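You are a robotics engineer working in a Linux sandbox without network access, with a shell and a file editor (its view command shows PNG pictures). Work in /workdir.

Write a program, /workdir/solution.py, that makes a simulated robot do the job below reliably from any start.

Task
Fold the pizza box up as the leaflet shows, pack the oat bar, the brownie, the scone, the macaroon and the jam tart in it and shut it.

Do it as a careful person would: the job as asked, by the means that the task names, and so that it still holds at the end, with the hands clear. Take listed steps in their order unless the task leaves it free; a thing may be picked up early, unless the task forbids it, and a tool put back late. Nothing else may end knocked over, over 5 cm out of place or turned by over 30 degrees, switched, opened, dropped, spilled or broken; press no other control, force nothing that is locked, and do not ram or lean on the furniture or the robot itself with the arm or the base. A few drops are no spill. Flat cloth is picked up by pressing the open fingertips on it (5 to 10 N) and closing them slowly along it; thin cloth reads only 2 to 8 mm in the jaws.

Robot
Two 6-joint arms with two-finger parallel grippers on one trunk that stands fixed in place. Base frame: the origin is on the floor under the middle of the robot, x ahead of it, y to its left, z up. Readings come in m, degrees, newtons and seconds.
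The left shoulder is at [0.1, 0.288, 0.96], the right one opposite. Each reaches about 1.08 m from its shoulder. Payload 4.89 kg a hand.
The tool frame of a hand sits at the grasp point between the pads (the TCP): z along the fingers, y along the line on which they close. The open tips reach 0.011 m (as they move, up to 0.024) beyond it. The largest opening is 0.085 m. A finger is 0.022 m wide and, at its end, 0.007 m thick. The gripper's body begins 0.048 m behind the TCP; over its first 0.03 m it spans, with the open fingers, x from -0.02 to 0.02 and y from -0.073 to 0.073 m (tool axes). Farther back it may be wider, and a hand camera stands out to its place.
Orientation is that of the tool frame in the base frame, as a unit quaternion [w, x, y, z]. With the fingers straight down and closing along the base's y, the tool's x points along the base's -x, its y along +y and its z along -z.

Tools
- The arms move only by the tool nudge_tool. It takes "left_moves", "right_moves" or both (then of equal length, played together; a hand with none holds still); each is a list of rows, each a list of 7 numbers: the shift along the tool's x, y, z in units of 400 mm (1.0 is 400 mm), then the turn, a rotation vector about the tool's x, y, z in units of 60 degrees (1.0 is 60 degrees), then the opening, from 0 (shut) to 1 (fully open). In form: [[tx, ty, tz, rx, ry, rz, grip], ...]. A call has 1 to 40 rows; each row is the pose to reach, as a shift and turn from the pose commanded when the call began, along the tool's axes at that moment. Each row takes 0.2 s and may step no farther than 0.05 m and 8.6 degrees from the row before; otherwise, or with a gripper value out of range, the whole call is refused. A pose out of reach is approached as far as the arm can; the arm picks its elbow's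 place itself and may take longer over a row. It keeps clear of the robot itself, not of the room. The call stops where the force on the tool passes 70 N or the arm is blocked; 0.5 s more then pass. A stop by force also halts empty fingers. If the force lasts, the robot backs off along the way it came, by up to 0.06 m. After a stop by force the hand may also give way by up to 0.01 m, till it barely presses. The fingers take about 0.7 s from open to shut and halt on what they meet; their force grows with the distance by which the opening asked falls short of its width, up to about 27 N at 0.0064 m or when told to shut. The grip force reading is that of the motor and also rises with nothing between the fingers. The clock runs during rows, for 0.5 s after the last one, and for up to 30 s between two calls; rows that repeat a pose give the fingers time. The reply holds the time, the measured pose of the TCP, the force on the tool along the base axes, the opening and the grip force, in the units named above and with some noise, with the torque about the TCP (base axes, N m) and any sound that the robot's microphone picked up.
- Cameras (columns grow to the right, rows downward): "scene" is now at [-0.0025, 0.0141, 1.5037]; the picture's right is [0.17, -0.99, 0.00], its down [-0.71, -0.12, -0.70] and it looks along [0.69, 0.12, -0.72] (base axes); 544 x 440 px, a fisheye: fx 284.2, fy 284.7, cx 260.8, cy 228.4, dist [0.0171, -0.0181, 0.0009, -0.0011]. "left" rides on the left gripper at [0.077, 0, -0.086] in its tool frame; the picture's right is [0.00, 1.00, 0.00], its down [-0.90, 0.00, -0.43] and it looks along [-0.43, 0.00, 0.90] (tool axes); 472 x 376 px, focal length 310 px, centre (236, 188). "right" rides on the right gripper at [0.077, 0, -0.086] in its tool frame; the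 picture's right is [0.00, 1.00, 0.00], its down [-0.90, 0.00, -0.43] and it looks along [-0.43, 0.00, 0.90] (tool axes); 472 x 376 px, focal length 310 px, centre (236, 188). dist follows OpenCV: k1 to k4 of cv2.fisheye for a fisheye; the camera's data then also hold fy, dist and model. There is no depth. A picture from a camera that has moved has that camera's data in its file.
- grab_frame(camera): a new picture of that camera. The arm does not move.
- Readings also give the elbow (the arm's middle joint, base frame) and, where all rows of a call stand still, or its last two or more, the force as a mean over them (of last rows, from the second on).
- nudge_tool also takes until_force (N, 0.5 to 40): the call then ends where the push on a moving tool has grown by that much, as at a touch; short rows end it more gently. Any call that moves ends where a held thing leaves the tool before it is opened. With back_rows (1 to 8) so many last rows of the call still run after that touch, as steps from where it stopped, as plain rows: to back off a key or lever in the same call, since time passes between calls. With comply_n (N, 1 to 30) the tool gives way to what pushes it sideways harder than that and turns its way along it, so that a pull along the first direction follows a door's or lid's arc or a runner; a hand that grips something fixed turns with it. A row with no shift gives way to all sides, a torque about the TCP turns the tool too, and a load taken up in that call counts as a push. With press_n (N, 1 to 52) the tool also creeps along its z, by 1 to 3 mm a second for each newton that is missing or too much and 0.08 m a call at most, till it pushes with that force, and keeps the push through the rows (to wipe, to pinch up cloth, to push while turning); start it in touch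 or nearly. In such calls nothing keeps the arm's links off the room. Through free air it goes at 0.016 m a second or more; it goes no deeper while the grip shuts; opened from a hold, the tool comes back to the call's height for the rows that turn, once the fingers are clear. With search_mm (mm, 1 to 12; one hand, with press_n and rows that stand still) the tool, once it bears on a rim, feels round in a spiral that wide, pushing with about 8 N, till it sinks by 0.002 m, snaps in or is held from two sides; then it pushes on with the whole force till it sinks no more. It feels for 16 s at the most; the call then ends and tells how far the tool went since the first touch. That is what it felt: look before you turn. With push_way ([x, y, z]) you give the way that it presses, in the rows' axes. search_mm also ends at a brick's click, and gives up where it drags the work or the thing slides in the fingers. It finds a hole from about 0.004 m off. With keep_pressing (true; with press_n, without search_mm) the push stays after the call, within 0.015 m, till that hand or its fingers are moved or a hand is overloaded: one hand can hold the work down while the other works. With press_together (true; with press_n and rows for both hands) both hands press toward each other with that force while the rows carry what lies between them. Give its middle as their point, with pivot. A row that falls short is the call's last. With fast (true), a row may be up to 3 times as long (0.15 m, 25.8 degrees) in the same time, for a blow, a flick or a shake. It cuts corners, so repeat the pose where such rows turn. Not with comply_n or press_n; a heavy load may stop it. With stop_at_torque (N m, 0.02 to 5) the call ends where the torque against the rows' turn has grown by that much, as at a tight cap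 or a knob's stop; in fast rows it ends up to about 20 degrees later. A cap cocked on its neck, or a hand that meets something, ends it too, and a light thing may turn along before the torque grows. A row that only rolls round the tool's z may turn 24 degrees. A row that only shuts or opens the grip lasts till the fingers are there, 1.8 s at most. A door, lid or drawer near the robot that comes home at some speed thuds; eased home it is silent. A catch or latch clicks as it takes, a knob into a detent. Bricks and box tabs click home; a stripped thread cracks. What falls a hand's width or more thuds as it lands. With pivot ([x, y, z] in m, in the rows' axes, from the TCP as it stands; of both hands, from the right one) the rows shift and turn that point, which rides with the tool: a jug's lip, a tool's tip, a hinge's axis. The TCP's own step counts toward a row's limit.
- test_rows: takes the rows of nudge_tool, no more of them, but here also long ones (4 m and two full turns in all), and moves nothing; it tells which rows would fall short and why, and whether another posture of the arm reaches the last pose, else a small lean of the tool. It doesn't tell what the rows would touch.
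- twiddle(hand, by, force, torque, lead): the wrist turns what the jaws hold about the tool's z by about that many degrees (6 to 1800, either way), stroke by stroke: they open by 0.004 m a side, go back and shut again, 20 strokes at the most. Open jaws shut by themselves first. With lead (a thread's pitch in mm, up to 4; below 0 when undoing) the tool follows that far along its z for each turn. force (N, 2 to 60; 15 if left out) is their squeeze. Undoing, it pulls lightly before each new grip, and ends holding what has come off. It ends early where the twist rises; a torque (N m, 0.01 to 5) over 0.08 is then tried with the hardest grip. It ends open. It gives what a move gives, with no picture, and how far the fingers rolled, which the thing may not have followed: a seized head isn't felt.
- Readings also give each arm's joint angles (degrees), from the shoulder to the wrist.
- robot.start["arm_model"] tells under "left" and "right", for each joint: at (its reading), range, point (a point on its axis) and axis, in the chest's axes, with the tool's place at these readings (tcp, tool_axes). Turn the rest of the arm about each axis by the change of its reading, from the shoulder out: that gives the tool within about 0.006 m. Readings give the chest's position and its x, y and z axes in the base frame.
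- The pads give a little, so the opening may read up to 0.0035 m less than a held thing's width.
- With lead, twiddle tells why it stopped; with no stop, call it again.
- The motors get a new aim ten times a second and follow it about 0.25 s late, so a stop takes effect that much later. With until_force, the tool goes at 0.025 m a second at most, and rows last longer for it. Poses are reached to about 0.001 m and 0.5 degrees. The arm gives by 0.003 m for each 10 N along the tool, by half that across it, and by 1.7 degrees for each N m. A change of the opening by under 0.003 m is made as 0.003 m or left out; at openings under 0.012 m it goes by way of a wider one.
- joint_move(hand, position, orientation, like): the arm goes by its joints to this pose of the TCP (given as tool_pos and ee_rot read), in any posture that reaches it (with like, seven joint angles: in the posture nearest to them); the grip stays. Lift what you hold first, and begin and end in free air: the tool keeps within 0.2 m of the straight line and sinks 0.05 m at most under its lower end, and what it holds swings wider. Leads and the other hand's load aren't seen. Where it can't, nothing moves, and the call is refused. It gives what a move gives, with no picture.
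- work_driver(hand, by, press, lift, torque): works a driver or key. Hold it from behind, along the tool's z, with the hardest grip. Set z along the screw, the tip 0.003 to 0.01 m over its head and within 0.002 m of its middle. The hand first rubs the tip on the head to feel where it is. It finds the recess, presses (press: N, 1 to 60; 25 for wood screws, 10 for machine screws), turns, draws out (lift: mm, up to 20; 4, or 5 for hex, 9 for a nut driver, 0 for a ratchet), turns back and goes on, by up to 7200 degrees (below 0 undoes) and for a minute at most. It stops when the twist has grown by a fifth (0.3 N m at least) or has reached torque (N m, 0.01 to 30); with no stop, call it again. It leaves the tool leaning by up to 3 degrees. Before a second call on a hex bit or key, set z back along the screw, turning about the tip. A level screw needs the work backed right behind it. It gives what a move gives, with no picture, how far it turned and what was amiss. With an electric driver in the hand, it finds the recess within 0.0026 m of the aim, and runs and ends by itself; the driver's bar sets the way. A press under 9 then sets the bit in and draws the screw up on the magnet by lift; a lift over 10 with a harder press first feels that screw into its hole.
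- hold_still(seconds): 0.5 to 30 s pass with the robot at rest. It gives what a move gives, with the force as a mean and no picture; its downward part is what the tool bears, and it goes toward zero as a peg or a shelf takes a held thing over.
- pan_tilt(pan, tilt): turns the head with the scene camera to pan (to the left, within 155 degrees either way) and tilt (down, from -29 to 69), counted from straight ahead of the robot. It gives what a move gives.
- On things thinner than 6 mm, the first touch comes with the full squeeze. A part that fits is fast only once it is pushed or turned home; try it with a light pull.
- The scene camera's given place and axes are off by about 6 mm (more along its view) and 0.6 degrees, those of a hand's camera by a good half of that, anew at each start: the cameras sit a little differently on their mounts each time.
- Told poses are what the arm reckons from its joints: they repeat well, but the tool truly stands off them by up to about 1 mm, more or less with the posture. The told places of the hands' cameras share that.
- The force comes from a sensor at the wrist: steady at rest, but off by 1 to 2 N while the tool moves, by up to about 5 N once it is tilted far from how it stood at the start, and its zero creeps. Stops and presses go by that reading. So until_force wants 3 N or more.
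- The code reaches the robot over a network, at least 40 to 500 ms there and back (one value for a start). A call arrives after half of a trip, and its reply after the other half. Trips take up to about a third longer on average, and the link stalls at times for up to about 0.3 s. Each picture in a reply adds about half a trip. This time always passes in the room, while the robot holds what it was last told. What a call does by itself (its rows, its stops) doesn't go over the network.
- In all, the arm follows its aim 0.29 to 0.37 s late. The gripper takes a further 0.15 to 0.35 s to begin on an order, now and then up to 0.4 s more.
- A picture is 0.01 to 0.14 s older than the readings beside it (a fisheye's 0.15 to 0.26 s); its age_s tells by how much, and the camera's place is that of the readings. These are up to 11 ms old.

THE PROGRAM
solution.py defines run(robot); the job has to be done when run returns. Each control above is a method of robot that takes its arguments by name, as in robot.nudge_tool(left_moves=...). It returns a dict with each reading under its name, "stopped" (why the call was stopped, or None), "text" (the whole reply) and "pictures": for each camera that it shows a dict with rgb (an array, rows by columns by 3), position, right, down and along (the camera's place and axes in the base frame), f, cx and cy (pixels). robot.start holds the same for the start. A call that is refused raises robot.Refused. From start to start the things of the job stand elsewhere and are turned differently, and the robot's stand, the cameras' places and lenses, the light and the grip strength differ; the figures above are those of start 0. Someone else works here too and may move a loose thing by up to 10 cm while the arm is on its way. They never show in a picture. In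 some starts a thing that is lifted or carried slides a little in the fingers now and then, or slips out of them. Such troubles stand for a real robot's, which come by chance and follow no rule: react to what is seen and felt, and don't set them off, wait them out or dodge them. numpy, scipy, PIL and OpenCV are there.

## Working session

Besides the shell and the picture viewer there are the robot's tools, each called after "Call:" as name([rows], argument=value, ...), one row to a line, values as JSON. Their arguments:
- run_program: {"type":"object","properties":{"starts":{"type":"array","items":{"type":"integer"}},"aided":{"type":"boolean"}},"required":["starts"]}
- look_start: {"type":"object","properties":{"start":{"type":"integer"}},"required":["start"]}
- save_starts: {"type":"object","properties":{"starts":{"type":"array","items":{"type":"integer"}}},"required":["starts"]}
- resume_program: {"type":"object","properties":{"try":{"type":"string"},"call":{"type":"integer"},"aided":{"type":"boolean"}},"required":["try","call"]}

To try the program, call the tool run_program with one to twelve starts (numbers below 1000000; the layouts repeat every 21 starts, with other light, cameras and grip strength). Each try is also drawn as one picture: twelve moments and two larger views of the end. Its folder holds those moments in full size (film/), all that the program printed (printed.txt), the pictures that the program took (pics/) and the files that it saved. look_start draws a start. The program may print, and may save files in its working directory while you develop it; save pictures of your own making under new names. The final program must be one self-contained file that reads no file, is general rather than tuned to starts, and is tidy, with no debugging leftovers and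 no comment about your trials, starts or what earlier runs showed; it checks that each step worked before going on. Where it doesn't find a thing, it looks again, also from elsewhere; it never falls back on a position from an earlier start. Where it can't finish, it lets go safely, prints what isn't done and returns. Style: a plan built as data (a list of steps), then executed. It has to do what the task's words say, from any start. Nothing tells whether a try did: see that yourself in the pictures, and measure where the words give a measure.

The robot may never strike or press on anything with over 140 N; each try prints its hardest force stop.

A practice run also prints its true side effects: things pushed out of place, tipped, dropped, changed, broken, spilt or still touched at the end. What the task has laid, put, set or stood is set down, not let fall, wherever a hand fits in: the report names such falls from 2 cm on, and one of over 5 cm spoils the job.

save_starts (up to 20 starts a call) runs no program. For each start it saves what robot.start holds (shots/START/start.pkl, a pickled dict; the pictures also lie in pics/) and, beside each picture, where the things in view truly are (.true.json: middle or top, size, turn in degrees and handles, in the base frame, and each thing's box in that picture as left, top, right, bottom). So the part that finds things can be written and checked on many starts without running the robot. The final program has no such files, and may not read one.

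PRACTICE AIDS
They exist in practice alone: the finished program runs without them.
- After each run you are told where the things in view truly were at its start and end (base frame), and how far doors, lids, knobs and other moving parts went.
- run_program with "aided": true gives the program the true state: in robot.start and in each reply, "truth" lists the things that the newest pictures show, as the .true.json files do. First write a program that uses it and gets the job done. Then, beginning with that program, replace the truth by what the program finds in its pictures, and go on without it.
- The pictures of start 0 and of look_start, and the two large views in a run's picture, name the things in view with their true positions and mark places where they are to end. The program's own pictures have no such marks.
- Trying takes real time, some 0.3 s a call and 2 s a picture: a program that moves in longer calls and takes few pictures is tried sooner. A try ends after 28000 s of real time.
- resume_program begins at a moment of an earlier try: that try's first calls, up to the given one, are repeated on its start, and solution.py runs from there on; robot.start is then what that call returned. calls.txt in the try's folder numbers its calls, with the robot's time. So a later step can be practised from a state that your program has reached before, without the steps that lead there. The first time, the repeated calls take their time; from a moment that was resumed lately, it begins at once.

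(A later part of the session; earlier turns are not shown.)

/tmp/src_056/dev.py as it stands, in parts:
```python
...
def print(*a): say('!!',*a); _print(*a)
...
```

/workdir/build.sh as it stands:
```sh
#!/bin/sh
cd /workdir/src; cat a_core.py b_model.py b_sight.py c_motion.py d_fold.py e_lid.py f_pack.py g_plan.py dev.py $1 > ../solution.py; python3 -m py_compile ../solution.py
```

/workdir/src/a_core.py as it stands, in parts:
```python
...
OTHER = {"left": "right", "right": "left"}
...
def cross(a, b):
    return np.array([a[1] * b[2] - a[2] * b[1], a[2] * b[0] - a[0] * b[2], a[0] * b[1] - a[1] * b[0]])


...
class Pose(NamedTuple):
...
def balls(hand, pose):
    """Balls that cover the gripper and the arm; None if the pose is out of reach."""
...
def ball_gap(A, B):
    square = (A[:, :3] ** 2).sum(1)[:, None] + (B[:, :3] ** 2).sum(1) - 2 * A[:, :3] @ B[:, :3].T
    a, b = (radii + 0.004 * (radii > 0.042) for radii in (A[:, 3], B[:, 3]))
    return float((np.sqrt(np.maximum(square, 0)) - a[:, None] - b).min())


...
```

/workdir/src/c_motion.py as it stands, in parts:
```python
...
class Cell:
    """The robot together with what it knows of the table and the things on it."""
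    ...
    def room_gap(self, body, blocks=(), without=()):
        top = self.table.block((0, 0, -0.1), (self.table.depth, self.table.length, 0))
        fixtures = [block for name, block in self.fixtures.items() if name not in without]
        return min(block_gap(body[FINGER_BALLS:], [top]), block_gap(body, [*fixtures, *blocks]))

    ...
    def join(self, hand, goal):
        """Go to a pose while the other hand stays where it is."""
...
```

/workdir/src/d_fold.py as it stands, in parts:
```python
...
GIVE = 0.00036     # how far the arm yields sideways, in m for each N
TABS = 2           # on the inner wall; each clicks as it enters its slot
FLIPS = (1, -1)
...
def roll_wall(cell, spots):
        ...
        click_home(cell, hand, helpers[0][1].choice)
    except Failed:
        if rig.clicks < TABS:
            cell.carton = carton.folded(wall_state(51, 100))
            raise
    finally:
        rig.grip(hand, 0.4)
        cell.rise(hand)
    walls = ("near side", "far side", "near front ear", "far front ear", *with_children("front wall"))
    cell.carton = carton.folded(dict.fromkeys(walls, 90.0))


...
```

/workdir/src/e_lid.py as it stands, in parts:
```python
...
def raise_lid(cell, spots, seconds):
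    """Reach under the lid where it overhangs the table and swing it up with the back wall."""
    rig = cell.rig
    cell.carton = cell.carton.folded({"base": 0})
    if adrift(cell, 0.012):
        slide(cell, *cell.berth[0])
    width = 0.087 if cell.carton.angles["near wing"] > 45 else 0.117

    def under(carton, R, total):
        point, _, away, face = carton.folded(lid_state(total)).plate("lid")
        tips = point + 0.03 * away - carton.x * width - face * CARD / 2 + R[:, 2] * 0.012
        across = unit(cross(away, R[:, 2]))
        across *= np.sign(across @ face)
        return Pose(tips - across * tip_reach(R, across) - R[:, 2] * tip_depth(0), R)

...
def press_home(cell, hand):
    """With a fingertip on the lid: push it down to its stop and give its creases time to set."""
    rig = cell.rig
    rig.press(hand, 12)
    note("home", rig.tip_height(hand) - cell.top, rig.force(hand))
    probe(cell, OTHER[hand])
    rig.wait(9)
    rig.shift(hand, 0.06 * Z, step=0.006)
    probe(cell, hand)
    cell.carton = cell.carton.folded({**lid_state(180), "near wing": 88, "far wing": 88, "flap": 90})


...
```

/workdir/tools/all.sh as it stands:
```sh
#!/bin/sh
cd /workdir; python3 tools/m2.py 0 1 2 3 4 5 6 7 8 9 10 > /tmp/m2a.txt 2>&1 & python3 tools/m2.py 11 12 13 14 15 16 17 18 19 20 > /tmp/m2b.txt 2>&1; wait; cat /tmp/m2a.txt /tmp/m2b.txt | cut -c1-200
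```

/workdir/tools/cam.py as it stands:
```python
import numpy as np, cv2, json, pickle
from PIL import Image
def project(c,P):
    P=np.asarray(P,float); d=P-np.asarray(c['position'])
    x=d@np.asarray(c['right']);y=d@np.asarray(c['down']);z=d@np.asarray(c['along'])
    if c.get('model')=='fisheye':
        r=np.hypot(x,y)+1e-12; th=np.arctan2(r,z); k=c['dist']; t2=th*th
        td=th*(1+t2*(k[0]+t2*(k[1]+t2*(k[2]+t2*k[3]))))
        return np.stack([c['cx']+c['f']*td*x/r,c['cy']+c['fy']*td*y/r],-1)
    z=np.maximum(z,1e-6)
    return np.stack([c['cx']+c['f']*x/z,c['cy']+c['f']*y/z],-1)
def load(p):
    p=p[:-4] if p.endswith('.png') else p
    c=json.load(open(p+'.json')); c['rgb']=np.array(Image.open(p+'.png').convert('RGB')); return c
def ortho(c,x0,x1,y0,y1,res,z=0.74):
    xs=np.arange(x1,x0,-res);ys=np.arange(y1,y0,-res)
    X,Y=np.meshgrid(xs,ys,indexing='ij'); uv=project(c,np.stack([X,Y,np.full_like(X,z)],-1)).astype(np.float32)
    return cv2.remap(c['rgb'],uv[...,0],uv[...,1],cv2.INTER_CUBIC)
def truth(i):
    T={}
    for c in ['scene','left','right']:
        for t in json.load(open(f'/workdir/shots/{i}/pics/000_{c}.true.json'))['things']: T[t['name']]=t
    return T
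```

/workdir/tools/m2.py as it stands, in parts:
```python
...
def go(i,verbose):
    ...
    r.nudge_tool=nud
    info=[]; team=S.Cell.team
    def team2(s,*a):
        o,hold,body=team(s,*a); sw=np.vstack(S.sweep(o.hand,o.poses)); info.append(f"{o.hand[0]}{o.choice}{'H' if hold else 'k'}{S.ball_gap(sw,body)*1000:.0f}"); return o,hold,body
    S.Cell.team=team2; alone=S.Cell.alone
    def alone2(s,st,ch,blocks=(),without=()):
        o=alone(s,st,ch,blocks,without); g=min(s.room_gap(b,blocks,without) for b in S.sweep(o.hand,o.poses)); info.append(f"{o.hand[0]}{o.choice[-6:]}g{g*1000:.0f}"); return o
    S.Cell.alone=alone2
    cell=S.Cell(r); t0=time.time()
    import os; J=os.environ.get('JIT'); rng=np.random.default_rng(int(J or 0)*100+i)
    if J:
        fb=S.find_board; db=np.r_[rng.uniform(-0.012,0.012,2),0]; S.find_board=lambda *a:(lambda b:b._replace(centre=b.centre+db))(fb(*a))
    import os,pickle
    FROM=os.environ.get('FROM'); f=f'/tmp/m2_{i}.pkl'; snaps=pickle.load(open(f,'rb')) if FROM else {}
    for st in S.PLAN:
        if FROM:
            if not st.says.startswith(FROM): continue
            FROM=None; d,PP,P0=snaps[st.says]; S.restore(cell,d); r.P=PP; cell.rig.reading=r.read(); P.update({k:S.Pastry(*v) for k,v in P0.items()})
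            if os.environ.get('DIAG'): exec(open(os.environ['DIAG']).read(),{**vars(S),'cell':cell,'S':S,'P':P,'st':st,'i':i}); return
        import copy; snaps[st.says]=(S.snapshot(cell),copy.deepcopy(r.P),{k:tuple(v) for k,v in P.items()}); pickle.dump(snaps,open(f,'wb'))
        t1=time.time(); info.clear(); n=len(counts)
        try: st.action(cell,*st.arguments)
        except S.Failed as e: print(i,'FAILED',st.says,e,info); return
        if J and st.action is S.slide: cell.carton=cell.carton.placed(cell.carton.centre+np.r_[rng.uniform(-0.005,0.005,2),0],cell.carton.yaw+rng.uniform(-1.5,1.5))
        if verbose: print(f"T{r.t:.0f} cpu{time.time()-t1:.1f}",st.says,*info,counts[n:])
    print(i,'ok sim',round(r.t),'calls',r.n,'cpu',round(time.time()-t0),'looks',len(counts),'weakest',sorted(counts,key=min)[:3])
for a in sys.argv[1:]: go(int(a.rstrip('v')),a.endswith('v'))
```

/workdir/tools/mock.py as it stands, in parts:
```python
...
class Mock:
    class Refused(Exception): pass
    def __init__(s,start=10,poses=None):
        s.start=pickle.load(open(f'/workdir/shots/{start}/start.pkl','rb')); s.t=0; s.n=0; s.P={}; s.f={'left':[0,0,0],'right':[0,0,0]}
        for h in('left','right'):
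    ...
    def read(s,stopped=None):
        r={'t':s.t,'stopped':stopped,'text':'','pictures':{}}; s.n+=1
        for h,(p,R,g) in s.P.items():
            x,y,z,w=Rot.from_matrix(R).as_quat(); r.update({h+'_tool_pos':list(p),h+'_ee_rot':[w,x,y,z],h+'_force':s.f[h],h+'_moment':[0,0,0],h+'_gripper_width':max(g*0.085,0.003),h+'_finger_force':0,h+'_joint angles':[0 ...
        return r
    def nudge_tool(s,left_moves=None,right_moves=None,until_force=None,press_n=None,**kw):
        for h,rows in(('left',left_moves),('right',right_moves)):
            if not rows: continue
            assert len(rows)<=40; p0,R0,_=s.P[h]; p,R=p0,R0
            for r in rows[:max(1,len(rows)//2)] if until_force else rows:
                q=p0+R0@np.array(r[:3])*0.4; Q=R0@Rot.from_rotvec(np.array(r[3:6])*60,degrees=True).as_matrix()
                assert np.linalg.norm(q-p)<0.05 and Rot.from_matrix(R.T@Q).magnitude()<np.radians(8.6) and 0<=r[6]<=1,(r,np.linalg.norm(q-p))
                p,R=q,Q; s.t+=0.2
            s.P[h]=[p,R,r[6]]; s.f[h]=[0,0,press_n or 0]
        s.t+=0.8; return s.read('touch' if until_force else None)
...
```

View /workdir/view/a.png

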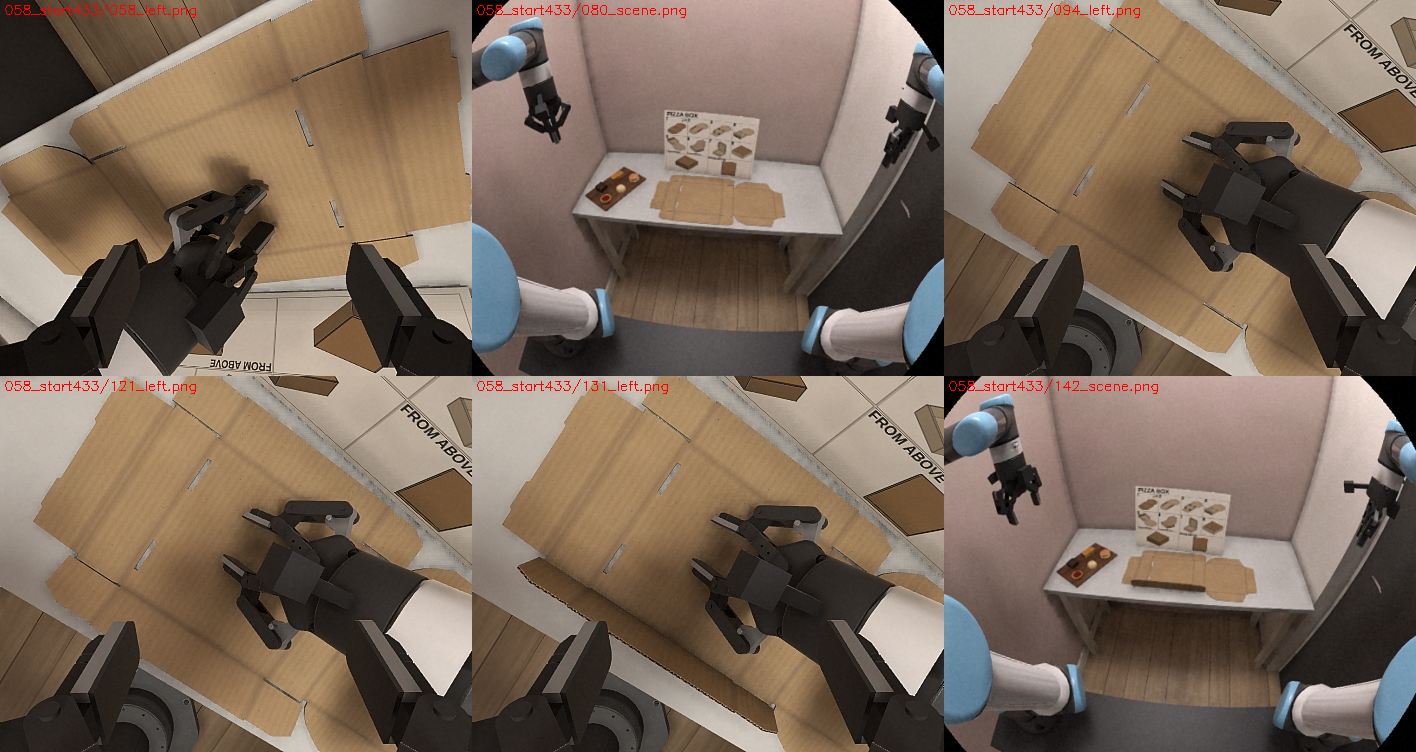

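```bash
cd /workdir; python3 - <<'E'
import re
s=open('tools/mock.py').read()
s=s.replace("p,R=q,Q; s.t+=0.2","p,R=q,Q; s.t+=0.2\n                if s.audit: s.audit(h,p,R,r[6])")
s=s.replace("    class Refused(Exception): pass\n","    class Refused(Exception): pass\n    audit=None\n")
open('tools/mock.py','w').write(s)
s=open('tools/m2.py').read()
s=s.replace("    cell=S.Cell(r); t0=time.time()\n","""    cell=S.Cell(r); t0=time.time(); close={}
    def audit(h,p,R,g):
        A,B=S.balls(h,S.Pose(p,R,g)),S.balls(S.OTHER[h],S.Pose(*r.P[S.OTHER[h]]))
        if A is None or B is None: return
        for what,gap in(('arm',S.ball_gap(A,B)),('room',cell.room_gap(A,without=['board']) if cell.table else 1)):
            if gap<0.004 and (what=='arm' or gap<0):
                fn='<'.join([f.function for f in __import__('inspect').stack(0)[2:9] if f.function not in('move','shift','nud','nudge_tool','go','<module>')][:3]); key=(what,st.says[:22],fn); close[key]=min(close.get(key,1),gap)
    r.audit=audit
""")
s=s.replace("    print(i,'ok sim'","    for k,g in close.items(): print(i,'CLOSE',k,round(g*1000))\n    print(i,'ok sim'")
open('tools/m2.py','w').write(s)
E
./build.sh; time python3 tools/m2.py 13
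```

```text
lid (-35, -0.04, 30, 0.04) (0, 24, 0, 1) 57 45 2565
13 ok sim 1098 calls 729 cpu 59 looks 39 weakest [(6, 59), (9, 58), (9, 64)]
real	0m59.963s
user	1m2.594s
sys	0m6.068s
```

```bash
cd /workdir; for r in runs/05[456]_start*; do [ -f $r/trace.txt ] && echo "$(basename $r): $(grep -E '# (pried|lifted)' $r/trace.txt | sed 's/ *# pried /| /; s/ *# lifted/>/; s/near side/NS/; s/far side/FS/; s/inner wall/IW/; s/near wing/NW/; s/far wing/FW/; s/left/L/; s/right/R/' | tr '\n' ' ')"; done
```

```text
054_start212: | NS L 13.2 -0.2 | NS L 2.5 -0.3 | NS L 14.1 -0.0 | NS L 13.9 12.1 > 18.5 | FS L 12.3 13.5 > 6.4 | IW L 12.9 17.4 > 18.7 | NW R 12.2 11.9 > 9.7 | FW R 12.6 13.2 > 9.9 | flap R 12.3 16.3 > 4.1 
054_start213: | NS L 14.7 11.8 > 10.5 | FS R 10.4 13.1 > 9.2 | IW L 8.9 16.2 > 15.1 | NW L 12.0 10.7 > 13.3 | FW R 12.6 14.2 > 12.6 | flap R 15.1 17.6 > 19.2 
054_start214: | NS L 13.6 -0.8 | NS L 14.4 13.4 > 17.6 | FS L 12.0 11.2 > 10.0 | IW L 11.2 19.2 > 20.8 | NW R 9.9 11.5 > 13.1 | FW R 12.3 12.4 > 13.0 | flap R 13.6 15.1 > 16.5 
054_start220: | NS L 12.2 -1.2 | NS L 14.1 13.1 > 15.4 | FS L 12.3 13.0 > 7.5 | IW L 11.9 19.5 > 21.1 | NW R 10.3 10.6 > 11.1 | FW R 13.0 13.4 > 10.0 | flap R 11.2 19.9 > 19.2 
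054_start222: | NS L 11.4 10.1 > 8.3 | FS L 13.1 12.8 > 11.9 | IW L 14.9 15.4 > 17.3 | NW R 11.5 11.3 > 10.2 | FW R 12.7 14.0 > 11.1 | flap R 12.6 18.2 > 18.0 
054_start223: | NS L 11.8 -0.2 | NS L 14.3 12.2 > 18.8 | FS L 11.8 14.2 > 7.7 | IW L 14.3 16.8 > 19.8 | NW R 12.0 11.3 > 9.4 | FW R 11.6 13.0 > 9.4 | flap R 12.7 16.9 > 18.0 
054_start224: | NS L 14.0 13.2 > 9.4 | FS R 12.4 14.6 > 13.4 | IW L 10.3 15.6 > 17.3 | NW L 10.3 10.6 > 7.7 | FW R 12.2 13.2 > -0.6 | FW R 12.7 11.5 > 11.1 | flap R 12.2 17.8 > 5.9 
054_start225: | NS L 12.4 11.2 > 9.4 | FS L 13.1 13.5 > 11.7 | IW L 10.9 19.5 > 21.6 | NW R 11.8 11.6 > 9.0 | FW R 13.1 12.2 > 11.3 | flap R 11.2 18.2 > 18.5 
054_start226: | NS L 15.1 12.1 > 14.4 | FS R 11.3 14.6 > 8.1 | IW L 8.4 16.6 > 18.2 | NW L 13.4 12.8 > 10.6 | FW R 12.3 15.6 > 12.4 | flap R 15.2 18.4 > 18.7 
054_start227: | NS L 11.7 10.6 > 8.2 | FS L 12.5 13.6 > 6.9 | IW L 11.3 18.2 > 19.0 | NW R 12.2 11.3 > 10.5 | FW R 12.3 13.7 > 11.1 | flap R 12.0 17.7 > 17.8 
054_start228: | NS L 13.4 -0.0 | NS L 13.8 11.3 > 10.6 | FS L 13.4 12.9 > 10.5 | IW L 10.3 18.2 > 17.9 | NW R 12.0 11.8 > 9.4 | FW R 12.5 12.1 > 10.3 | flap R 11.2 16.7 > 17.5 
054_start229: | NS L 13.1 11.7 > 9.5 | FS L 11.8 13.7 > 9.1 | IW L 13.5 18.2 > 18.7 | NW R 11.6 11.9 > 11.9 | FW R 12.6 12.3 > 10.7 | flap R 12.0 16.3 > 19.0 
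055_start315: | NS L 11.0 9.4 > 8.3 | FS L 11.8 11.8 > 7.0 | IW L 13.5 16.6 > 17.2 | NW R 11.6 11.0 > 7.8 | FW R 12.7 13.0 > 10.6 | flap R 11.8 17.5 > 18.1 
055_start316: | NS L 12.6 11.1 > 8.5 | FS L 1.8 9.1 > 7.1 | IW L 13.5 15.8 > 17.9 | NW R 11.9 10.5 > 9.9 | FW R 12.8 13.0 > 9.5 | flap R 13.0 19.4 > 19.1 
055_start318: | NS L 13.2 14.1 > 8.8 | FS R 11.5 14.1 > 11.0 | IW L 8.2 15.9 > 15.7 | NW L 13.5 12.3 > 9.4 | FW R 12.3 -0.4 | FW R 12.4 13.7 > 8.0 | flap R 14.7 17.3 > 20.9 
055_start320: | NS L 12.3 -0.4 | NS L 12.4 14.0 > 17.5 | FS L 12.0 12.3 > 9.1 | IW L 13.8 16.2 > 18.7 | NW R 12.6 12.1 > 12.4 | FW R 12.1 12.7 > 10.5 | flap R 11.2 16.6 > 18.1 
055_start322: | NS L 13.4 10.6 > 16.6 | FS L 12.3 12.2 > 9.6 | IW L 12.4 18.8 > 20.8 | NW R 10.7 12.3 > 12.9 | FW R 12.3 12.9 > 13.4 | flap R 11.9 16.5 > 18.4 
055_start329: | NS L 13.9 11.8 > 11.6 | FS R 13.8 13.5 > 12.2 | IW L 10.0 15.4 > 17.1 
055_start331: | NS L 15.9 -0.9 | NS L 15.4 12.3 > 15.8 | FS R 11.7 14.1 > 13.9 | IW L 8.8 14.9 > 15.7 | NW L 13.4 11.6 > 8.9 | FW R 10.2 15.9 > 13.0 | flap R 14.2 16.7 > 20.2 
055_start335: | NS L 15.0 11.5 > 5.6 | FS R 11.7 13.9 > 13.2 | IW L 9.3 15.2 > 15.8 | NW L 13.9 12.3 > 9.5 | FW R 11.5 13.6 > 8.4 | flap R 15.0 16.7 > 18.9 
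055_start339: | NS L 14.8 12.6 > 9.3 | FS R 12.1 15.7 > 6.7 | IW L 9.0 15.1 > 15.3 | NW L 12.9 13.7 > 10.1 | FW R 11.5 15.6 > 7.9 | flap R 13.8 17.7 > 19.1 
055_start350: 
055_start352: | NS L 15.3 11.3 > 16.1 | FS R 11.5 14.5 > 14.1 | IW L 9.3 15.9 > 16.5 | NW L 12.0 11.4 > 11.6 | FW R 12.6 15.8 > 14.0 | flap R 14.7 18.0 > 21.2 
055_start356: | NS L 14.8 10.0 > 7.4 | FS R 11.0 14.8 > 6.3 | IW L 8.5 15.7 > 17.7 | NW L 11.6 12.5 > 9.4 | FW R 11.1 14.8 > 6.7 | flap R 14.8 17.8 > 18.6 
056_start360: | NS L 15.1 13.1 > 8.8 | FS R 12.0 15.1 > 7.3 | IW L 8.8 16.9 > 17.2 | NW L 12.7 11.6 > 10.3 | FW R 13.1 13.9 > 7.6 | flap R 13.6 16.8 > 20.9 
056_start363: | NS L 13.8 0.2 | NS L 15.5 0.7 | NS L 15.2 13.2 > 18.2 | FS L 11.8 13.3 > 11.5 | IW L 14.7 16.5 > 18.9 | NW R 10.1 11.0 > 9.1 | FW R 12.8 13.8 > 11.6 | flap R 12.3 17.7 > 18.3 
056_start365: | NS L 13.7 11.5 > 11.0 | FS L 12.4 13.0 > 10.0 | IW L 13.3 15.4 > 20.1 | NW R 12.5 11.5 > 12.5 | FW R 12.1 12.0 > 11.2 | flap R 10.7 17.1 > 16.8 
056_start366: | NS L 12.5 -0.7 | NS L 15.5 1.1 | NS L 14.1 14.9 > 17.6 | FS L 12.8 12.1 > 6.6 | IW L 14.1 16.3 > 18.2 | NW R 11.8 10.7 > 9.4 | FW R 11.8 12.7 > 10.1 | flap R 10.9 17.0 > 17.5 
056_start368: | NS L 14.9 -0.5 | NS L 15.4 12.2 > 9.2 | FS R 13.3 12.6 > 8.8 | IW L 12.5 17.5 > 15.7 | NW R 11.0 11.0 > 13.9 | FW R 13.3 12.2 > 10.3 | flap R 13.6 15.7 > 5.2 
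056_start369: | NS L 13.4 10.9 > 10.3 | FS L 10.8 13.6 > 7.9 | IW L 12.7 18.6 > 20.1 | NW R 10.7 11.7 > 11.7 | FW R 12.3 11.3 > 13.1 | flap R 12.1 16.8 > 17.7 
056_start371: | NS L 14.2 13.6 > -1.0 | NS L 14.5 16.5 > 10.3 | FS R 13.0 13.4 > 12.5 | IW L 9.6 15.0 > 17.5 | NW L 9.6 10.2 > 8.0 | FW R 11.3 -0.6 | FW R 13.0 -0.4 | FW R 13.3 -0.0 | FW R 11.4 -0.1 | FW R 12.9 11.0 > 8.9 | flap R 12.7 17.7 > 20.0 
056_start372: | NS L 12.7 12.6 > 10.9 | FS L 11.2 12.0 > 10.3 | IW L 13.7 16.9 > 18.5 | NW R 11.2 12.9 > 12.6 | FW R 13.2 14.1 > 10.8 | flap R 11.2 18.4 > 3.7 
056_start373: | NS L 14.8 11.9 > 14.0 | FS R 12.0 14.5 > 7.8 | IW L 9.7 16.0 > 15.4 | NW L 12.9 10.3 > 9.0 | FW R 12.6 15.7 > 8.2 | flap R 14.5 16.6 > 5.4 
056_start377: | NS L 16.5 10.7 > 9.1 | FS R 10.7 13.1 > 7.8 | IW L 10.5 14.0 > 15.9 | NW L 14.3 12.2 > 9.9 | FW R 13.0 14.8 > 7.8 | flap R 13.9 16.7 > 19.2 
056_start392: | NS L 14.0 -1.4 | NS L 15.9 -0.6 | NS L 15.2 -0.5 | NS L 15.3 15.5 > 12.6 | FS R 12.2 14.1 > 12.4 | IW R 11.7 15.8 > 16.5 | NW L 12.7 11.7 > 7.0 | FW R 12.3 13.6 > 8.4 | flap R 13.0 15.9 > 16.8 
056_start413: | NS L 14.9 14.1 > 11.8 | FS R 12.1 13.4 > 13.4 | IW L 8.0 15.7 > 17.6 | NW L 10.2 11.2 > 8.7 | FW R 12.0 12.4 > 13.9 | flap R 12.7 15.9 > 18.8 
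```

```bash
cd /workdir; for r in 056_start392 056_start363 056_start360; do echo "## $r"; awk '/== fold the near side/,/push_over/' runs/$r/trace.txt | cut -c1-210 | grep -v "hold_still\|grab_frame" | head -48; done
```

```text
## 056_start392
== fold the near side up
35 71.2 right join<travel<hold<together n9  p[0.5943, -0.534, 0.8523] F[-0.1, 0.6, -0.2] w0.0422 g0.1 oF[0.0, -1.0, -2.0]  
36 75.3 right hold<together<lift_edge<fold_up n17 {'until_force': 8} p[0.5947, -0.534, 0.7718] F[0.1, 0.9, 0.2] w0.0422 g0.0 oF[0.0, -0.0, -2.0]  
37 78.2 right press<hold<together<lift_edge n8 {'press_n': 40, 'keep_pressing': True} p[0.5946, -0.5348, 0.7667] F[-3.6, 3.5, 39.9] w0.0446 g10.3 oF[0.0, -1.0, -2.0]  
38 82.7 left join<travel<look<together n14  p[0.5647, -0.3895, 0.9055] F[-0.3, 1.2, -0.4] w0.0851 g0.0 oF[-4.0, 4.0, 40.0]  
     look 9 left ok moved [ 0.1 -0. ] err [ 0.6 -0.4] -0.3 
41 85.7 left join<travel<together<lift_edge n4  p[0.4951, -0.3823, 0.8456] F[-0.4, -0.4, 0.0] w0.0 g25.2 oF[-1.0, 4.0, 40.0]  
42 87.0 left lift_edge<fold_up n3  p[0.4952, -0.3819, 0.7719] F[0.2, 0.8, 0.1] w0.0 g25.4 oF[-1.0, 3.0, 40.0]  
43 89.9 left lift_edge<fold_up n11 {'until_force': 4} p[0.4955, -0.3824, 0.7649] F[-0.9, 0.7, 0.6] w0.0 g25.3 oF[-1.0, 3.0, 40.0] stopped in row 11 (left hand): the force on the tool changed by as much as was a
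44 91.0 left lift_edge<fold_up n2  p[0.4955, -0.3824, 0.7649] F[-1.2, 0.7, 0.2] w0.0 g25.0 oF[-1.0, 3.0, 39.0]  
45 93.6 left lift_edge<fold_up n16 {'until_force': 4} p[0.5, -0.3873, 0.7652] F[-0.9, 1.4, 0.5] w0.0 g33.0 oF[-1.0, 3.0, 40.0] stopped in row 10 (left hand): the force on the tool changed by as much as was aske
46 95.3 left lift_edge<fold_up n5  p[0.5005, -0.3877, 0.7653] F[-10.0, 11.7, 4.6] w0.0 g32.5 oF[-1.0, 2.0, 38.0]  
47 96.8 left lift_edge<fold_up n3  p[0.501, -0.3881, 0.7652] F[-11.2, 12.9, 5.4] w0.0 g32.6 oF[0.0, 1.0, 38.0]  
48 98.6 left along_arc<lift_edge<fold_up n5  p[0.508, -0.3941, 0.7835] F[0.0, 0.4, -0.9] w0.0 g25.7 oF[-0.0, 2.0, 39.0]  
   # pried near side left 14.0 -1.4
49 99.7 left lift_edge<fold_up n2  p[0.4896, -0.3768, 0.7892] F[0.2, -0.2, -0.6] w0.0 g25.1 oF[-0.0, 2.0, 39.0]  
50 100.6 left lift_edge<fold_up n1  p[0.4964, -0.3827, 0.7721] F[-0.5, 0.2, 0.0] w0.0 g25.5 oF[-0.0, 2.0, 39.0]  
51 103.4 left lift_edge<fold_up n11 {'until_force': 4} p[0.4964, -0.3829, 0.765] F[-1.0, 0.6, 1.0] w0.0 g25.1 oF[-0.0, 2.0, 39.0] stopped in row 11 (left hand): the force on the tool changed by as much as was a
52 104.5 left lift_edge<fold_up n2  p[0.4959, -0.3823, 0.7654] F[-0.6, 0.2, -0.6] w0.0 g25.0 oF[-0.0, 2.0, 39.0]  
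53 107.2 left lift_edge<fold_up n16 {'until_force': 4} p[0.5012, -0.3877, 0.7653] F[-2.1, 1.4, 0.1] w0.0 g32.5 oF[-0.0, 2.0, 39.0] stopped in row 10 (left hand): the force on the tool changed by as much as was 
54 108.9 left lift_edge<fold_up n5  p[0.5016, -0.3881, 0.7653] F[-11.3, 12.0, 4.8] w0.0 g32.9 oF[1.0, 2.0, 38.0]  
55 110.2 left lift_edge<fold_up n3  p[0.5017, -0.3881, 0.7653] F[-11.2, 11.8, 4.7] w0.0 g32.9 oF[0.0, 1.0, 38.0]  
56 112.0 left along_arc<lift_edge<fold_up n5  p[0.508, -0.3936, 0.7835] F[-0.2, -0.2, -0.8] w0.0 g25.0 oF[0.0, 2.0, 39.0]  
   # pried near side left 15.9 -0.6
57 113.3 left lift_edge<fold_up n2  p[0.4896, -0.3772, 0.7883] F[-0.3, -0.1, -0.3] w0.0 g25.6 oF[0.0, 2.0, 39.0]  
58 114.2 left lift_edge<fold_up n1  p[0.4953, -0.3823, 0.7718] F[0.0, 0.6, 0.4] w0.0 g25.3 oF[0.0, 2.0, 39.0]  
59 117.0 left lift_edge<fold_up n11 {'until_force': 4} p[0.4959, -0.383, 0.7653] F[-1.3, 0.4, 1.7] w0.0 g25.0 oF[0.0, 2.0, 39.0] stopped in row 11 (left hand): the force on the tool changed by as much as was as
60 118.2 left lift_edge<fold_up n2  p[0.4954, -0.3824, 0.7655] F[-0.5, 0.1, 0.1] w0.0 g25.1 oF[-0.0, 2.0, 39.0]  
61 121.2 left lift_edge<fold_up n16 {'until_force': 4} p[0.5008, -0.3881, 0.765] F[-1.6, 1.5, -0.2] w0.0 g32.3 oF[0.0, 2.0, 39.0] stopped in row 11 (left hand): the force on the tool changed by as much as was a
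62 122.9 left lift_edge<fold_up n5  p[0.5011, -0.3885, 0.7649] F[-10.2, 12.0, 4.4] w0.0 g33.0 oF[1.0, 2.0, 38.0]  
63 124.2 left lift_edge<fold_up n3  p[0.5015, -0.3888, 0.7648] F[-12.0, 14.3, 5.4] w0.0 g32.7 oF[1.0, 1.0, 38.0]  
64 125.9 left along_arc<lift_edge<fold_up n5  p[0.5084, -0.3944, 0.7828] F[-0.5, -0.1, -0.9] w0.0 g24.6 oF[1.0, 2.0, 39.0]  
   # pried near side left 15.2 -0.5
65 127.1 left lift_edge<fold_up n2  p[0.49, -0.3774, 0.7886] F[-0.1, -0.2, 0.1] w0.0 g24.6 oF[1.0, 1.0, 38.0]  
66 128.0 left lift_edge<fold_up n1  p[0.4963, -0.3831, 0.7721] F[-0.6, 0.3, -0.5] w0.0 g24.8 oF[1.0, 1.0, 39.0]  
67 130.7 left lift_edge<fold_up n11 {'until_force': 4} p[0.4962, -0.3828, 0.765] F[-1.5, 0.1, 1.7] w0.0 g25.6 oF[1.0, 1.0, 38.0] stopped in row 10 (left hand): the force on the tool changed by as much as was as
68 131.8 left lift_edge<fold_up n2  p[0.4958, -0.3824, 0.7656] F[-0.6, -0.5, -0.3] w0.0 g24.2 oF[1.0, 1.0, 38.0]  
69 134.6 left lift_edge<fold_up n16 {'until_force': 4} p[0.5016, -0.3886, 0.7653] F[-2.2, 1.6, -0.4] w0.0 g33.1 oF[1.0, 1.0, 39.0] stopped in row 11 (left hand): the force on the tool changed by as much as was 
70 136.4 left lift_edge<fold_up n5  p[0.5021, -0.389, 0.7649] F[-10.5, 11.3, 5.3] w0.0 g33.1 oF[1.0, 1.0, 40.0]  
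71 137.8 left lift_edge<fold_up n3  p[0.5022, -0.389, 0.7648] F[-13.2, 14.1, 6.3] w0.0 g33.3 oF[1.0, 1.0, 39.0]  
72 139.5 left along_arc<lift_edge<fold_up n5  p[0.5048, -0.3916, 0.7812] F[-11.8, 12.5, -0.3] w0.0 g32.7 oF[1.0, 1.0, 39.0]  
   # pried near side left 15.3 15.5
73 142.8 left along_arc<lift_edge<fold_up n13  p[0.5177, -0.4038, 0.8045] F[-7.9, 8.5, 7.0] w0.0 g32.6 oF[1.0, 1.0, 39.0]  
   # lifted 12.6
74 144.0 left lift_edge<fold_up n2  p[0.5014, -0.3879, 0.8059] F[-0.2, -0.4, -0.2] w0.0 g24.7 oF[0.0, 2.0, 40.0]  
75 145.2 left rise<lift_edge<fold_up n2  p[0.5015, -0.3879, 0.8418] F[0.1, 0.0, -0.3] w0.0 g24.9 oF[0.0, 2.0, 40.0]  
76 147.4 left join<travel<look<together n4  p[0.5638, -0.3876, 0.9064] F[-0.2, 1.1, -1.3] w0.0851 g0.0 oF[-1.0, 1.0, 40.0]  
## 056_start363
== fold the near side up
36 81.8 left park<make_way<hold<together n16  p[0.4399, 0.4192, 1.0396] F[0.0, -0.8, -1.0] w0.0 g30.6 oF[1.0, -0.0, -0.0]  
37 89.0 right join<travel<hold<together n32  p[0.7919, 0.0673, 0.8525] F[-2.1, -0.5, 1.6] w0.0419 g0.0 oF[0.0, -0.0, -1.0]  
38 93.3 right hold<together<lift_edge<fold_up n17 {'until_force': 8} p[0.7925, 0.0671, 0.7713] F[-2.1, -0.6, 1.2] w0.0419 g0.1 oF[-0.0, -0.0, -1.0]  
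39 95.8 right press<hold<together<lift_edge n8 {'press_n': 40, 'keep_pressing': True} p[0.7934, 0.0669, 0.7657] F[-7.2, -2.1, 39.0] w0.0449 g9.2 oF[-0.0, -0.0, -0.0]  
40 100.2 left join<travel<look<together n12  p[0.7029, 0.147, 0.9286] F[0.0, -0.3, -0.6] w0.0851 g0.0 oF[-7.0, -2.0, 39.0]  
     look 9 left ok moved [0.1 0.3] err [0.1 1.7] -0.1 
43 105.4 left join<travel<together<lift_edge n6  p[0.6169, 0.1111, 0.8435] F[-0.1, 0.0, -0.8] w0.0 g30.0 oF[-7.0, -2.0, 39.0]  
44 106.9 left lift_edge<fold_up n3  p[0.6159, 0.1123, 0.7704] F[-0.3, 0.1, -0.5] w0.0 g29.7 oF[-7.0, -2.0, 39.0]  
45 109.6 left lift_edge<fold_up n11 {'until_force': 4} p[0.6163, 0.1124, 0.764] F[-0.7, -0.1, 1.4] w0.0 g29.7 oF[-7.0, -2.0, 39.0] stopped in row 10 (left hand): the force on the tool changed by as much as was 
46 110.9 left lift_edge<fold_up n2  p[0.6166, 0.1125, 0.7647] F[-0.1, -0.3, -0.1] w0.0 g30.2 oF[-7.0, -2.0, 40.0]  
47 113.9 left lift_edge<fold_up n16 {'until_force': 4} p[0.6242, 0.1123, 0.7645] F[-2.4, -0.1, 0.0] w0.0 g28.4 oF[-7.0, -2.0, 39.0] stopped in row 12 (left hand): the force on the tool changed by as much as was
48 115.7 left lift_edge<fold_up n5  p[0.6247, 0.1123, 0.7642] F[-13.8, 2.8, 4.1] w0.0 g28.0 oF[-6.0, -2.0, 39.0]  
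49 117.2 left lift_edge<fold_up n3  p[0.6259, 0.1121, 0.7642] F[-15.5, 2.9, 5.3] w0.0 g27.6 oF[-4.0, -2.0, 38.0]  
50 119.1 left along_arc<lift_edge<fold_up n5  p[0.6347, 0.1117, 0.7824] F[-0.6, -0.1, -0.8] w0.0 g29.7 oF[-4.0, -2.0, 38.0]  
   # pried near side left 13.8 0.2
51 120.5 left lift_edge<fold_up n2  p[0.6095, 0.1134, 0.7876] F[0.4, -0.1, -0.7] w0.0 g29.8 oF[-4.0, -1.0, 38.0]  
52 121.6 left lift_edge<fold_up n1  p[0.6164, 0.1126, 0.7703] F[-0.6, 0.4, -0.8] w0.0 g30.1 oF[-4.0, -1.0, 38.0]  
53 124.0 left lift_edge<fold_up n11 {'until_force': 4} p[0.617, 0.1121, 0.764] F[-0.8, -0.1, 1.2] w0.0 g29.7 oF[-4.0, -2.0, 38.0] stopped in row 9 (left hand): the force on the tool changed by as much as was as
54 125.2 left lift_edge<fold_up n2  p[0.6171, 0.1122, 0.7645] F[0.1, -0.2, -0.1] w0.0 g30.1 oF[-4.0, -2.0, 38.0]  
55 128.8 left lift_edge<fold_up n16 {'until_force': 4} p[0.6272, 0.1122, 0.7641] F[-2.2, -0.1, 0.4] w0.0 g27.8 oF[-4.0, -1.0, 38.0] stopped in row 14 (left hand): the force on the tool changed by as much as was
56 130.7 left lift_edge<fold_up n5  p[0.6276, 0.1121, 0.7642] F[-15.3, 3.3, 5.4] w0.0 g27.9 oF[-4.0, -1.0, 39.0]  
57 132.1 left lift_edge<fold_up n3  p[0.6281, 0.1119, 0.7643] F[-17.3, 3.3, 5.8] w0.0 g27.8 oF[-3.0, -1.0, 38.0]  
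58 134.0 left along_arc<lift_edge<fold_up n5  p[0.6371, 0.1114, 0.7823] F[-0.8, -0.1, -0.4] w0.0 g29.9 oF[-2.0, -1.0, 38.0]  
   # pried near side left 15.5 0.7
59 135.3 left lift_edge<fold_up n2  p[0.6119, 0.1129, 0.7878] F[0.2, -0.2, -0.6] w0.0 g30.4 oF[-5.0, -2.0, 40.0]  
60 136.3 left lift_edge<fold_up n1  p[0.6168, 0.1122, 0.7705] F[-0.4, 0.2, -0.8] w0.0 g29.7 oF[-4.0, -2.0, 40.0]  
61 139.1 left lift_edge<fold_up n11 {'until_force': 4} p[0.6169, 0.1125, 0.764] F[-1.1, -0.2, 1.2] w0.0 g29.5 oF[-4.0, -2.0, 39.0] stopped in row 10 (left hand): the force on the tool changed by as much as was 
62 140.4 left lift_edge<fold_up n2  p[0.6167, 0.1125, 0.7642] F[0.0, -0.2, -0.2] w0.0 g29.9 oF[-4.0, -2.0, 39.0]  
63 144.1 left lift_edge<fold_up n16 {'until_force': 4} p[0.6286, 0.112, 0.7642] F[-2.4, 0.3, 0.2] w0.0 g27.8 oF[-4.0, -2.0, 39.0] stopped in row 15 (left hand): the force on the tool changed by as much as was a
64 146.0 left lift_edge<fold_up n5  p[0.629, 0.1119, 0.7643] F[-15.1, 3.3, 5.3] w0.0 g28.2 oF[-3.0, -1.0, 39.0]  
65 147.5 left lift_edge<fold_up n3  p[0.6293, 0.1118, 0.7644] F[-17.6, 3.2, 6.1] w0.0 g27.4 oF[-2.0, -1.0, 38.0]  
66 149.4 left along_arc<lift_edge<fold_up n5  p[0.6327, 0.1119, 0.7796] F[-15.4, 1.4, -2.0] w0.0 g28.3 oF[-0.0, -1.0, 38.0]  
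   # pried near side left 15.2 13.2
67 153.8 left along_arc<lift_edge<fold_up n13  p[0.6496, 0.1114, 0.8042] F[-15.6, 1.9, 11.1] w0.0 g28.2 oF[2.0, -0.0, 39.0]  
   # lifted 18.2
68 155.1 left lift_edge<fold_up n2  p[0.6288, 0.1118, 0.805] F[0.4, 0.0, -0.6] w0.0 g30.1 oF[1.0, -0.0, 40.0]  
69 156.3 left rise<lift_edge<fold_up n2  p[0.6285, 0.1118, 0.8427] F[0.1, -0.2, -1.6] w0.0 g30.3 oF[1.0, -1.0, 40.0]  
70 159.6 left join<travel<look<together n6  p[0.7023, 0.1462, 0.9292] F[-0.3, -0.5, -1.3] w0.0848 g0.0 oF[1.0, -1.0, 40.0]  
## 056_start360
== fold the near side up
35 79.2 right join<travel<hold<together n13  p[0.6492, -0.3765, 0.8519] F[-0.9, -1.9, -0.3] w0.0428 g0.0 oF[-0.0, 0.0, 0.0]  
36 83.5 right hold<together<lift_edge<fold_up n17 {'until_force': 8} p[0.6488, -0.3763, 0.771] F[-0.2, -2.0, -0.1] w0.0428 g0.0 oF[-0.0, 0.0, 0.0]  
37 86.8 right press<hold<together<lift_edge n8 {'press_n': 40, 'keep_pressing': True} p[0.6495, -0.3774, 0.7665] F[-5.6, 1.5, 40.3] w0.0448 g10.4 oF[-0.0, 0.0, 0.0]  
38 91.5 left join<travel<look<together n18  p[0.7043, -0.2993, 0.9322] F[0.5, -0.6, 0.1] w0.0852 g0.1 oF[-5.0, 2.0, 41.0]  
     look 9 left ok moved [-0.4  0.1] err [0.6 1.1] -0.1 
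41 99.8 left join<travel<together<lift_edge n23  p[0.5173, -0.2556, 0.8421] F[0.2, 0.1, -0.2] w0.0 g32.6 oF[-5.0, 1.0, 41.0]  
42 101.4 left lift_edge<fold_up n3  p[0.5161, -0.2545, 0.7697] F[0.7, -0.2, 0.1] w0.0 g31.9 oF[-6.0, 1.0, 41.0]  
43 104.6 left lift_edge<fold_up n11 {'until_force': 4} p[0.5159, -0.2547, 0.7585] F[0.4, 0.0, 0.8] w0.0 g32.5 oF[-5.0, 1.0, 41.0]  
44 106.0 left lift_edge<fold_up n2  p[0.5159, -0.2547, 0.7586] F[0.5, 0.0, 0.6] w0.0 g32.6 oF[-5.0, 1.0, 40.0]  
45 109.0 left lift_edge<fold_up n16 {'until_force': 4} p[0.5222, -0.258, 0.7583] F[-0.5, 1.5, 1.0] w0.0 g32.8 oF[-5.0, 1.0, 40.0] stopped in row 11 (left hand): the force on the tool changed by as much as was a
46 111.0 left lift_edge<fold_up n5  p[0.5229, -0.2582, 0.7583] F[-10.9, 10.5, 5.6] w0.0 g32.7 oF[-4.0, 0.0, 40.0]  
47 112.5 left lift_edge<fold_up n3  p[0.5231, -0.2583, 0.7583] F[-11.4, 10.6, 6.0] w0.0 g32.9 oF[-4.0, -0.0, 39.0]  
48 114.5 left along_arc<lift_edge<fold_up n5  p[0.5267, -0.2606, 0.7746] F[-11.3, 9.7, -0.8] w0.0 g33.2 oF[-2.0, -1.0, 39.0]  
   # pried near side left 15.1 13.1
49 118.1 left along_arc<lift_edge<fold_up n13  p[0.5415, -0.2703, 0.7953] F[-7.7, 4.7, 4.7] w0.0 g33.8 oF[-1.0, -1.0, 39.0]  
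   # lifted 8.8
50 119.4 left lift_edge<fold_up n2  p[0.5227, -0.2582, 0.7997] F[0.7, 0.0, -0.1] w0.0 g31.9 oF[-2.0, -1.0, 40.0]  
51 120.8 left rise<lift_edge<fold_up n2  p[0.5225, -0.2584, 0.8425] F[0.4, 0.1, -0.5] w0.0 g31.9 oF[-1.0, -1.0, 39.0]  
52 124.1 left join<travel<look<together n6  p[0.6056, -0.265, 0.9291] F[-0.3, 0.0, 0.4] w0.0852 g0.1 oF[-2.0, -0.0, 39.0]  
```

```bash
cd /workdir; cat > /tmp/pry.py <<'E'
import re,glob,numpy as np,pickle,sys
rows=[]
for r in sorted(glob.glob('runs/05[4569]_start*')+glob.glob('runs/06*_start*')):
    try: L=open(r+'/trace.txt').read().split('\n')
    except: continue
    for i,l in enumerate(L):
        m=re.match(r' *# pried (.*) (left|right) (\S+) (\S+)',l)
        if not m: continue
        C=[x for x in L[max(0,i-8):i] if 'lift_edge' in x][-7:]
        if len(C)<7: continue
        P=[np.array(eval(re.search(r' p(\[.*?\])',x)[1])) for x in C]; F=[np.array(eval(re.search(r' F(\[.*?\])',x)[1])) for x in C]; G=[float(re.search(r' g(\S+)',x)[1]) for x in C]
        d=P[3]-P[2]; d[2]=0; d/=np.linalg.norm(d); s=np.cross([0,0,1],d); f=F[5]-F[2]
        rows.append((m[1],r[5:],m[2][0],'T' if 'stopped' in C[1] else '-',round(P[1][2],4),round((P[5][2]-P[1][2])*1000,1),round(-f@d,1),round(f@s,1),round(f[2],1),round(G[5]-G[2],1),round((P[5]-P[3])@d*1000,1),float(m[4])>3))
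for name in sys.argv[1:]:
    print(name)
    for x in sorted([x for x in rows if x[0]==name],key=lambda x:x[-1]): print('  ',*x[1:])
E
python3 /tmp/pry.py "near side" "far side"
```

```text
near side
   054_start212 l - 0.7603 0.0 16.6 1.9 6.2 -0.4 0.5 False
   054_start212 l - 0.7596 4.9 13.9 0.4 6.0 -2.6 5.8 False
   054_start212 l - 0.7599 -0.1 16.0 4.0 6.7 -0.2 0.5 False
   054_start214 l T 0.7636 0.8 15.8 3.2 4.6 1.0 1.9 False
   054_start220 l T 0.7636 0.0 14.8 0.3 3.4 -2.7 2.3 False
   054_start223 l T 0.7642 0.0 14.9 0.1 6.6 -5.1 1.8 False
   054_start228 l - 0.7596 -0.8 20.2 0.1 6.9 0.3 0.4 False
   055_start320 l T 0.7639 0.2 15.3 1.0 5.7 1.3 1.5 False
   055_start331 l T 0.764 0.5 15.4 1.1 4.4 -3.9 0.8 False
   056_start363 l T 0.764 0.2 15.5 2.8 5.4 -2.6 1.7 False
   056_start363 l T 0.764 0.3 17.4 3.5 5.9 -2.3 0.9 False
   056_start366 l T 0.7638 0.1 15.8 1.0 5.2 -3.7 1.9 False
   056_start366 l T 0.7638 0.2 18.3 1.5 5.6 -3.8 0.8 False
   056_start368 l T 0.7639 0.1 15.5 1.7 3.9 0.1 0.9 False
   056_start392 l T 0.7649 0.3 15.7 0.9 5.2 7.6 1.3 False
   056_start392 l T 0.765 0.3 15.7 0.6 5.3 7.9 0.6 False
   056_start392 l T 0.7653 -0.5 18.2 1.4 5.3 7.6 1.0 False
   054_start212 l - 0.7594 5.2 15.9 0.9 6.8 -2.3 0.7 True
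   054_start213 l - 0.7579 0.5 16.3 1.4 6.8 -1.9 1.6 True
   054_start214 l T 0.7636 0.4 16.4 3.0 5.3 1.2 0.7 True
   054_start220 l T 0.7635 0.5 16.3 2.2 5.4 -4.1 1.2 True
   054_start222 l - 0.7583 -0.1 14.8 4.1 6.5 -5.5 1.8 True
   054_start223 l T 0.764 0.2 17.1 3.2 7.4 -4.4 0.6 True
   054_start224 l T 0.7648 0.3 16.8 4.6 3.9 -2.6 1.2 True
   054_start225 l - 0.7587 -0.9 16.1 2.1 6.6 -5.9 1.7 True
   054_start226 l T 0.7637 0.1 16.6 0.8 5.2 -4.2 1.1 True
   054_start227 l - 0.7592 -0.8 14.7 3.8 3.7 -4.2 1.9 True
   054_start228 l - 0.7593 4.9 15.9 1.4 7.9 -2.7 0.5 True
   054_start229 l - 0.759 -0.2 15.4 1.9 6.2 -4.8 1.3 True
   055_start315 l - 0.7599 -1.2 14.1 2.0 4.5 -4.8 1.6 True
   055_start316 l - 0.7585 -0.3 14.3 -0.6 4.0 -2.0 1.7 True
   055_start318 l - 0.7585 0.0 14.9 2.5 4.9 -1.6 1.0 True
   055_start320 l T 0.7638 0.1 18.1 2.1 7.4 1.8 0.4 True
   055_start322 l T 0.7641 0.3 15.6 2.1 6.0 -3.4 1.4 True
   055_start329 l T 0.765 0.6 16.1 2.9 3.9 -1.4 1.7 True
   055_start331 l T 0.7639 0.3 15.8 -1.8 5.2 -3.9 0.6 True
   055_start335 l - 0.7576 0.3 15.9 -0.6 6.6 -5.2 1.4 True
   055_start339 l - 0.7591 -0.4 15.3 2.9 6.0 -1.2 0.8 True
   055_start352 l T 0.7645 0.1 16.0 2.7 5.3 -4.5 0.8 True
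   055_start356 l - 0.7582 -0.4 17.2 2.5 6.7 -1.5 1.2 True
   056_start360 l - 0.7585 -0.2 15.5 3.9 5.4 0.3 0.9 True
   056_start363 l T 0.764 0.4 17.7 2.7 6.3 -2.5 0.7 True
   056_start365 l - 0.7588 -0.6 15.6 0.7 6.0 4.2 1.3 True
   056_start366 l T 0.7638 0.1 16.6 0.4 5.0 -3.0 0.8 True
   056_start368 l T 0.7638 0.2 15.2 1.4 6.1 -0.4 0.5 True
   056_start369 l - 0.7596 0.0 15.5 0.9 5.8 -4.4 1.4 True
   056_start371 l T 0.7651 0.1 16.4 2.4 4.3 -1.2 1.4 True
   056_start371 l T 0.765 -0.1 18.1 2.0 6.7 -1.9 0.9 True
   056_start372 l - 0.7589 -0.3 15.7 2.3 6.9 -0.6 1.2 True
   056_start373 l T 0.7638 0.2 17.5 0.7 5.3 -4.8 1.4 True
   056_start377 l - 0.76 -0.3 16.3 2.4 5.9 -2.9 0.6 True
   056_start392 l T 0.765 -0.2 19.3 0.8 6.6 9.1 0.7 True
   056_start413 l T 0.7644 -0.1 18.0 -0.1 6.5 6.6 1.2 True
far side
   054_start212 l T 0.7647 0.3 15.1 -0.8 -1.0 -1.8 1.5 True
   054_start213 r T 0.7643 0.9 15.9 -1.4 -0.8 -3.3 1.3 True
   054_start214 l T 0.7636 0.4 14.1 -0.9 -1.1 -1.1 1.4 True
   054_start220 l T 0.7637 -0.1 14.1 1.0 -1.0 3.0 1.6 True
   054_start222 l T 0.7635 0.1 14.8 -0.8 0.5 -3.1 1.0 True
   054_start223 l T 0.7641 0.2 14.2 1.0 -0.5 -4.7 1.1 True
   054_start224 r T 0.7648 0.6 15.8 -0.4 -1.1 -1.8 1.1 True
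   054_start225 l T 0.7641 0.3 15.7 -0.1 -1.4 -5.7 1.8 True
   054_start226 r T 0.7629 0.4 14.6 -0.3 0.1 -4.8 0.8 True
   054_start227 l T 0.7643 0.5 15.0 -0.6 -1.1 -5.7 1.9 True
   054_start228 l T 0.7642 -0.1 15.7 -0.6 0.0 -1.7 1.5 True
   054_start229 l T 0.764 0.6 15.0 -0.2 -0.1 -4.1 1.1 True
   055_start315 l T 0.7637 0.2 14.8 0.2 -0.3 -3.9 1.4 True
   055_start316 l T 0.7639 0.3 8.5 1.1 2.4 -0.5 6.1 True
   055_start318 r T 0.764 0.2 14.1 -0.3 -0.9 1.7 0.7 True
   055_start320 l T 0.7641 0.7 14.9 -1.0 -0.2 -2.4 1.2 True
   055_start322 l T 0.7642 0.6 14.3 0.0 -1.8 -2.8 1.3 True
   055_start329 r T 0.7649 0.7 16.4 0.1 -0.3 1.6 1.2 True
   055_start331 r T 0.7647 0.6 14.8 -1.8 -1.0 -3.9 0.5 True
   055_start335 r T 0.7636 0.2 17.1 -1.2 -1.0 -6.1 0.9 True
   055_start339 r T 0.7637 0.3 14.6 -3.5 -1.3 -2.8 0.6 True
   055_start352 r T 0.7639 1.2 16.8 -1.6 -0.1 -5.0 0.5 True
   055_start356 r T 0.7639 0.8 16.4 -1.6 -0.9 -2.1 0.8 True
   056_start360 r T 0.7638 0.4 15.0 -3.2 -1.3 -2.0 0.5 True
   056_start363 l T 0.7641 0.6 15.7 -0.7 -0.8 -3.5 1.5 True
   056_start365 l T 0.7641 0.3 15.2 -2.0 -0.5 -0.3 1.8 True
   056_start366 l T 0.7638 -0.2 15.0 1.8 1.7 -2.8 1.3 True
   056_start368 r T 0.7637 0.2 16.3 -1.2 0.3 -1.9 1.0 True
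   056_start369 l T 0.7642 0.0 16.0 -0.0 -1.1 -5.9 1.7 True
   056_start371 r T 0.7655 0.6 15.8 -1.2 -0.8 -1.3 1.3 True
   056_start372 l T 0.7631 0.7 14.1 -0.1 -1.1 -2.0 1.6 True
   056_start373 r T 0.7638 0.3 15.6 -0.9 -1.2 1.4 0.7 True
   056_start377 r T 0.764 0.9 15.6 1.1 -1.3 -4.9 1.0 True
   056_start392 r T 0.7653 0.6 15.6 -0.2 -1.1 -1.6 1.1 True
   056_start413 r T 0.7641 1.0 15.2 0.4 -0.6 -2.2 1.2 True
```

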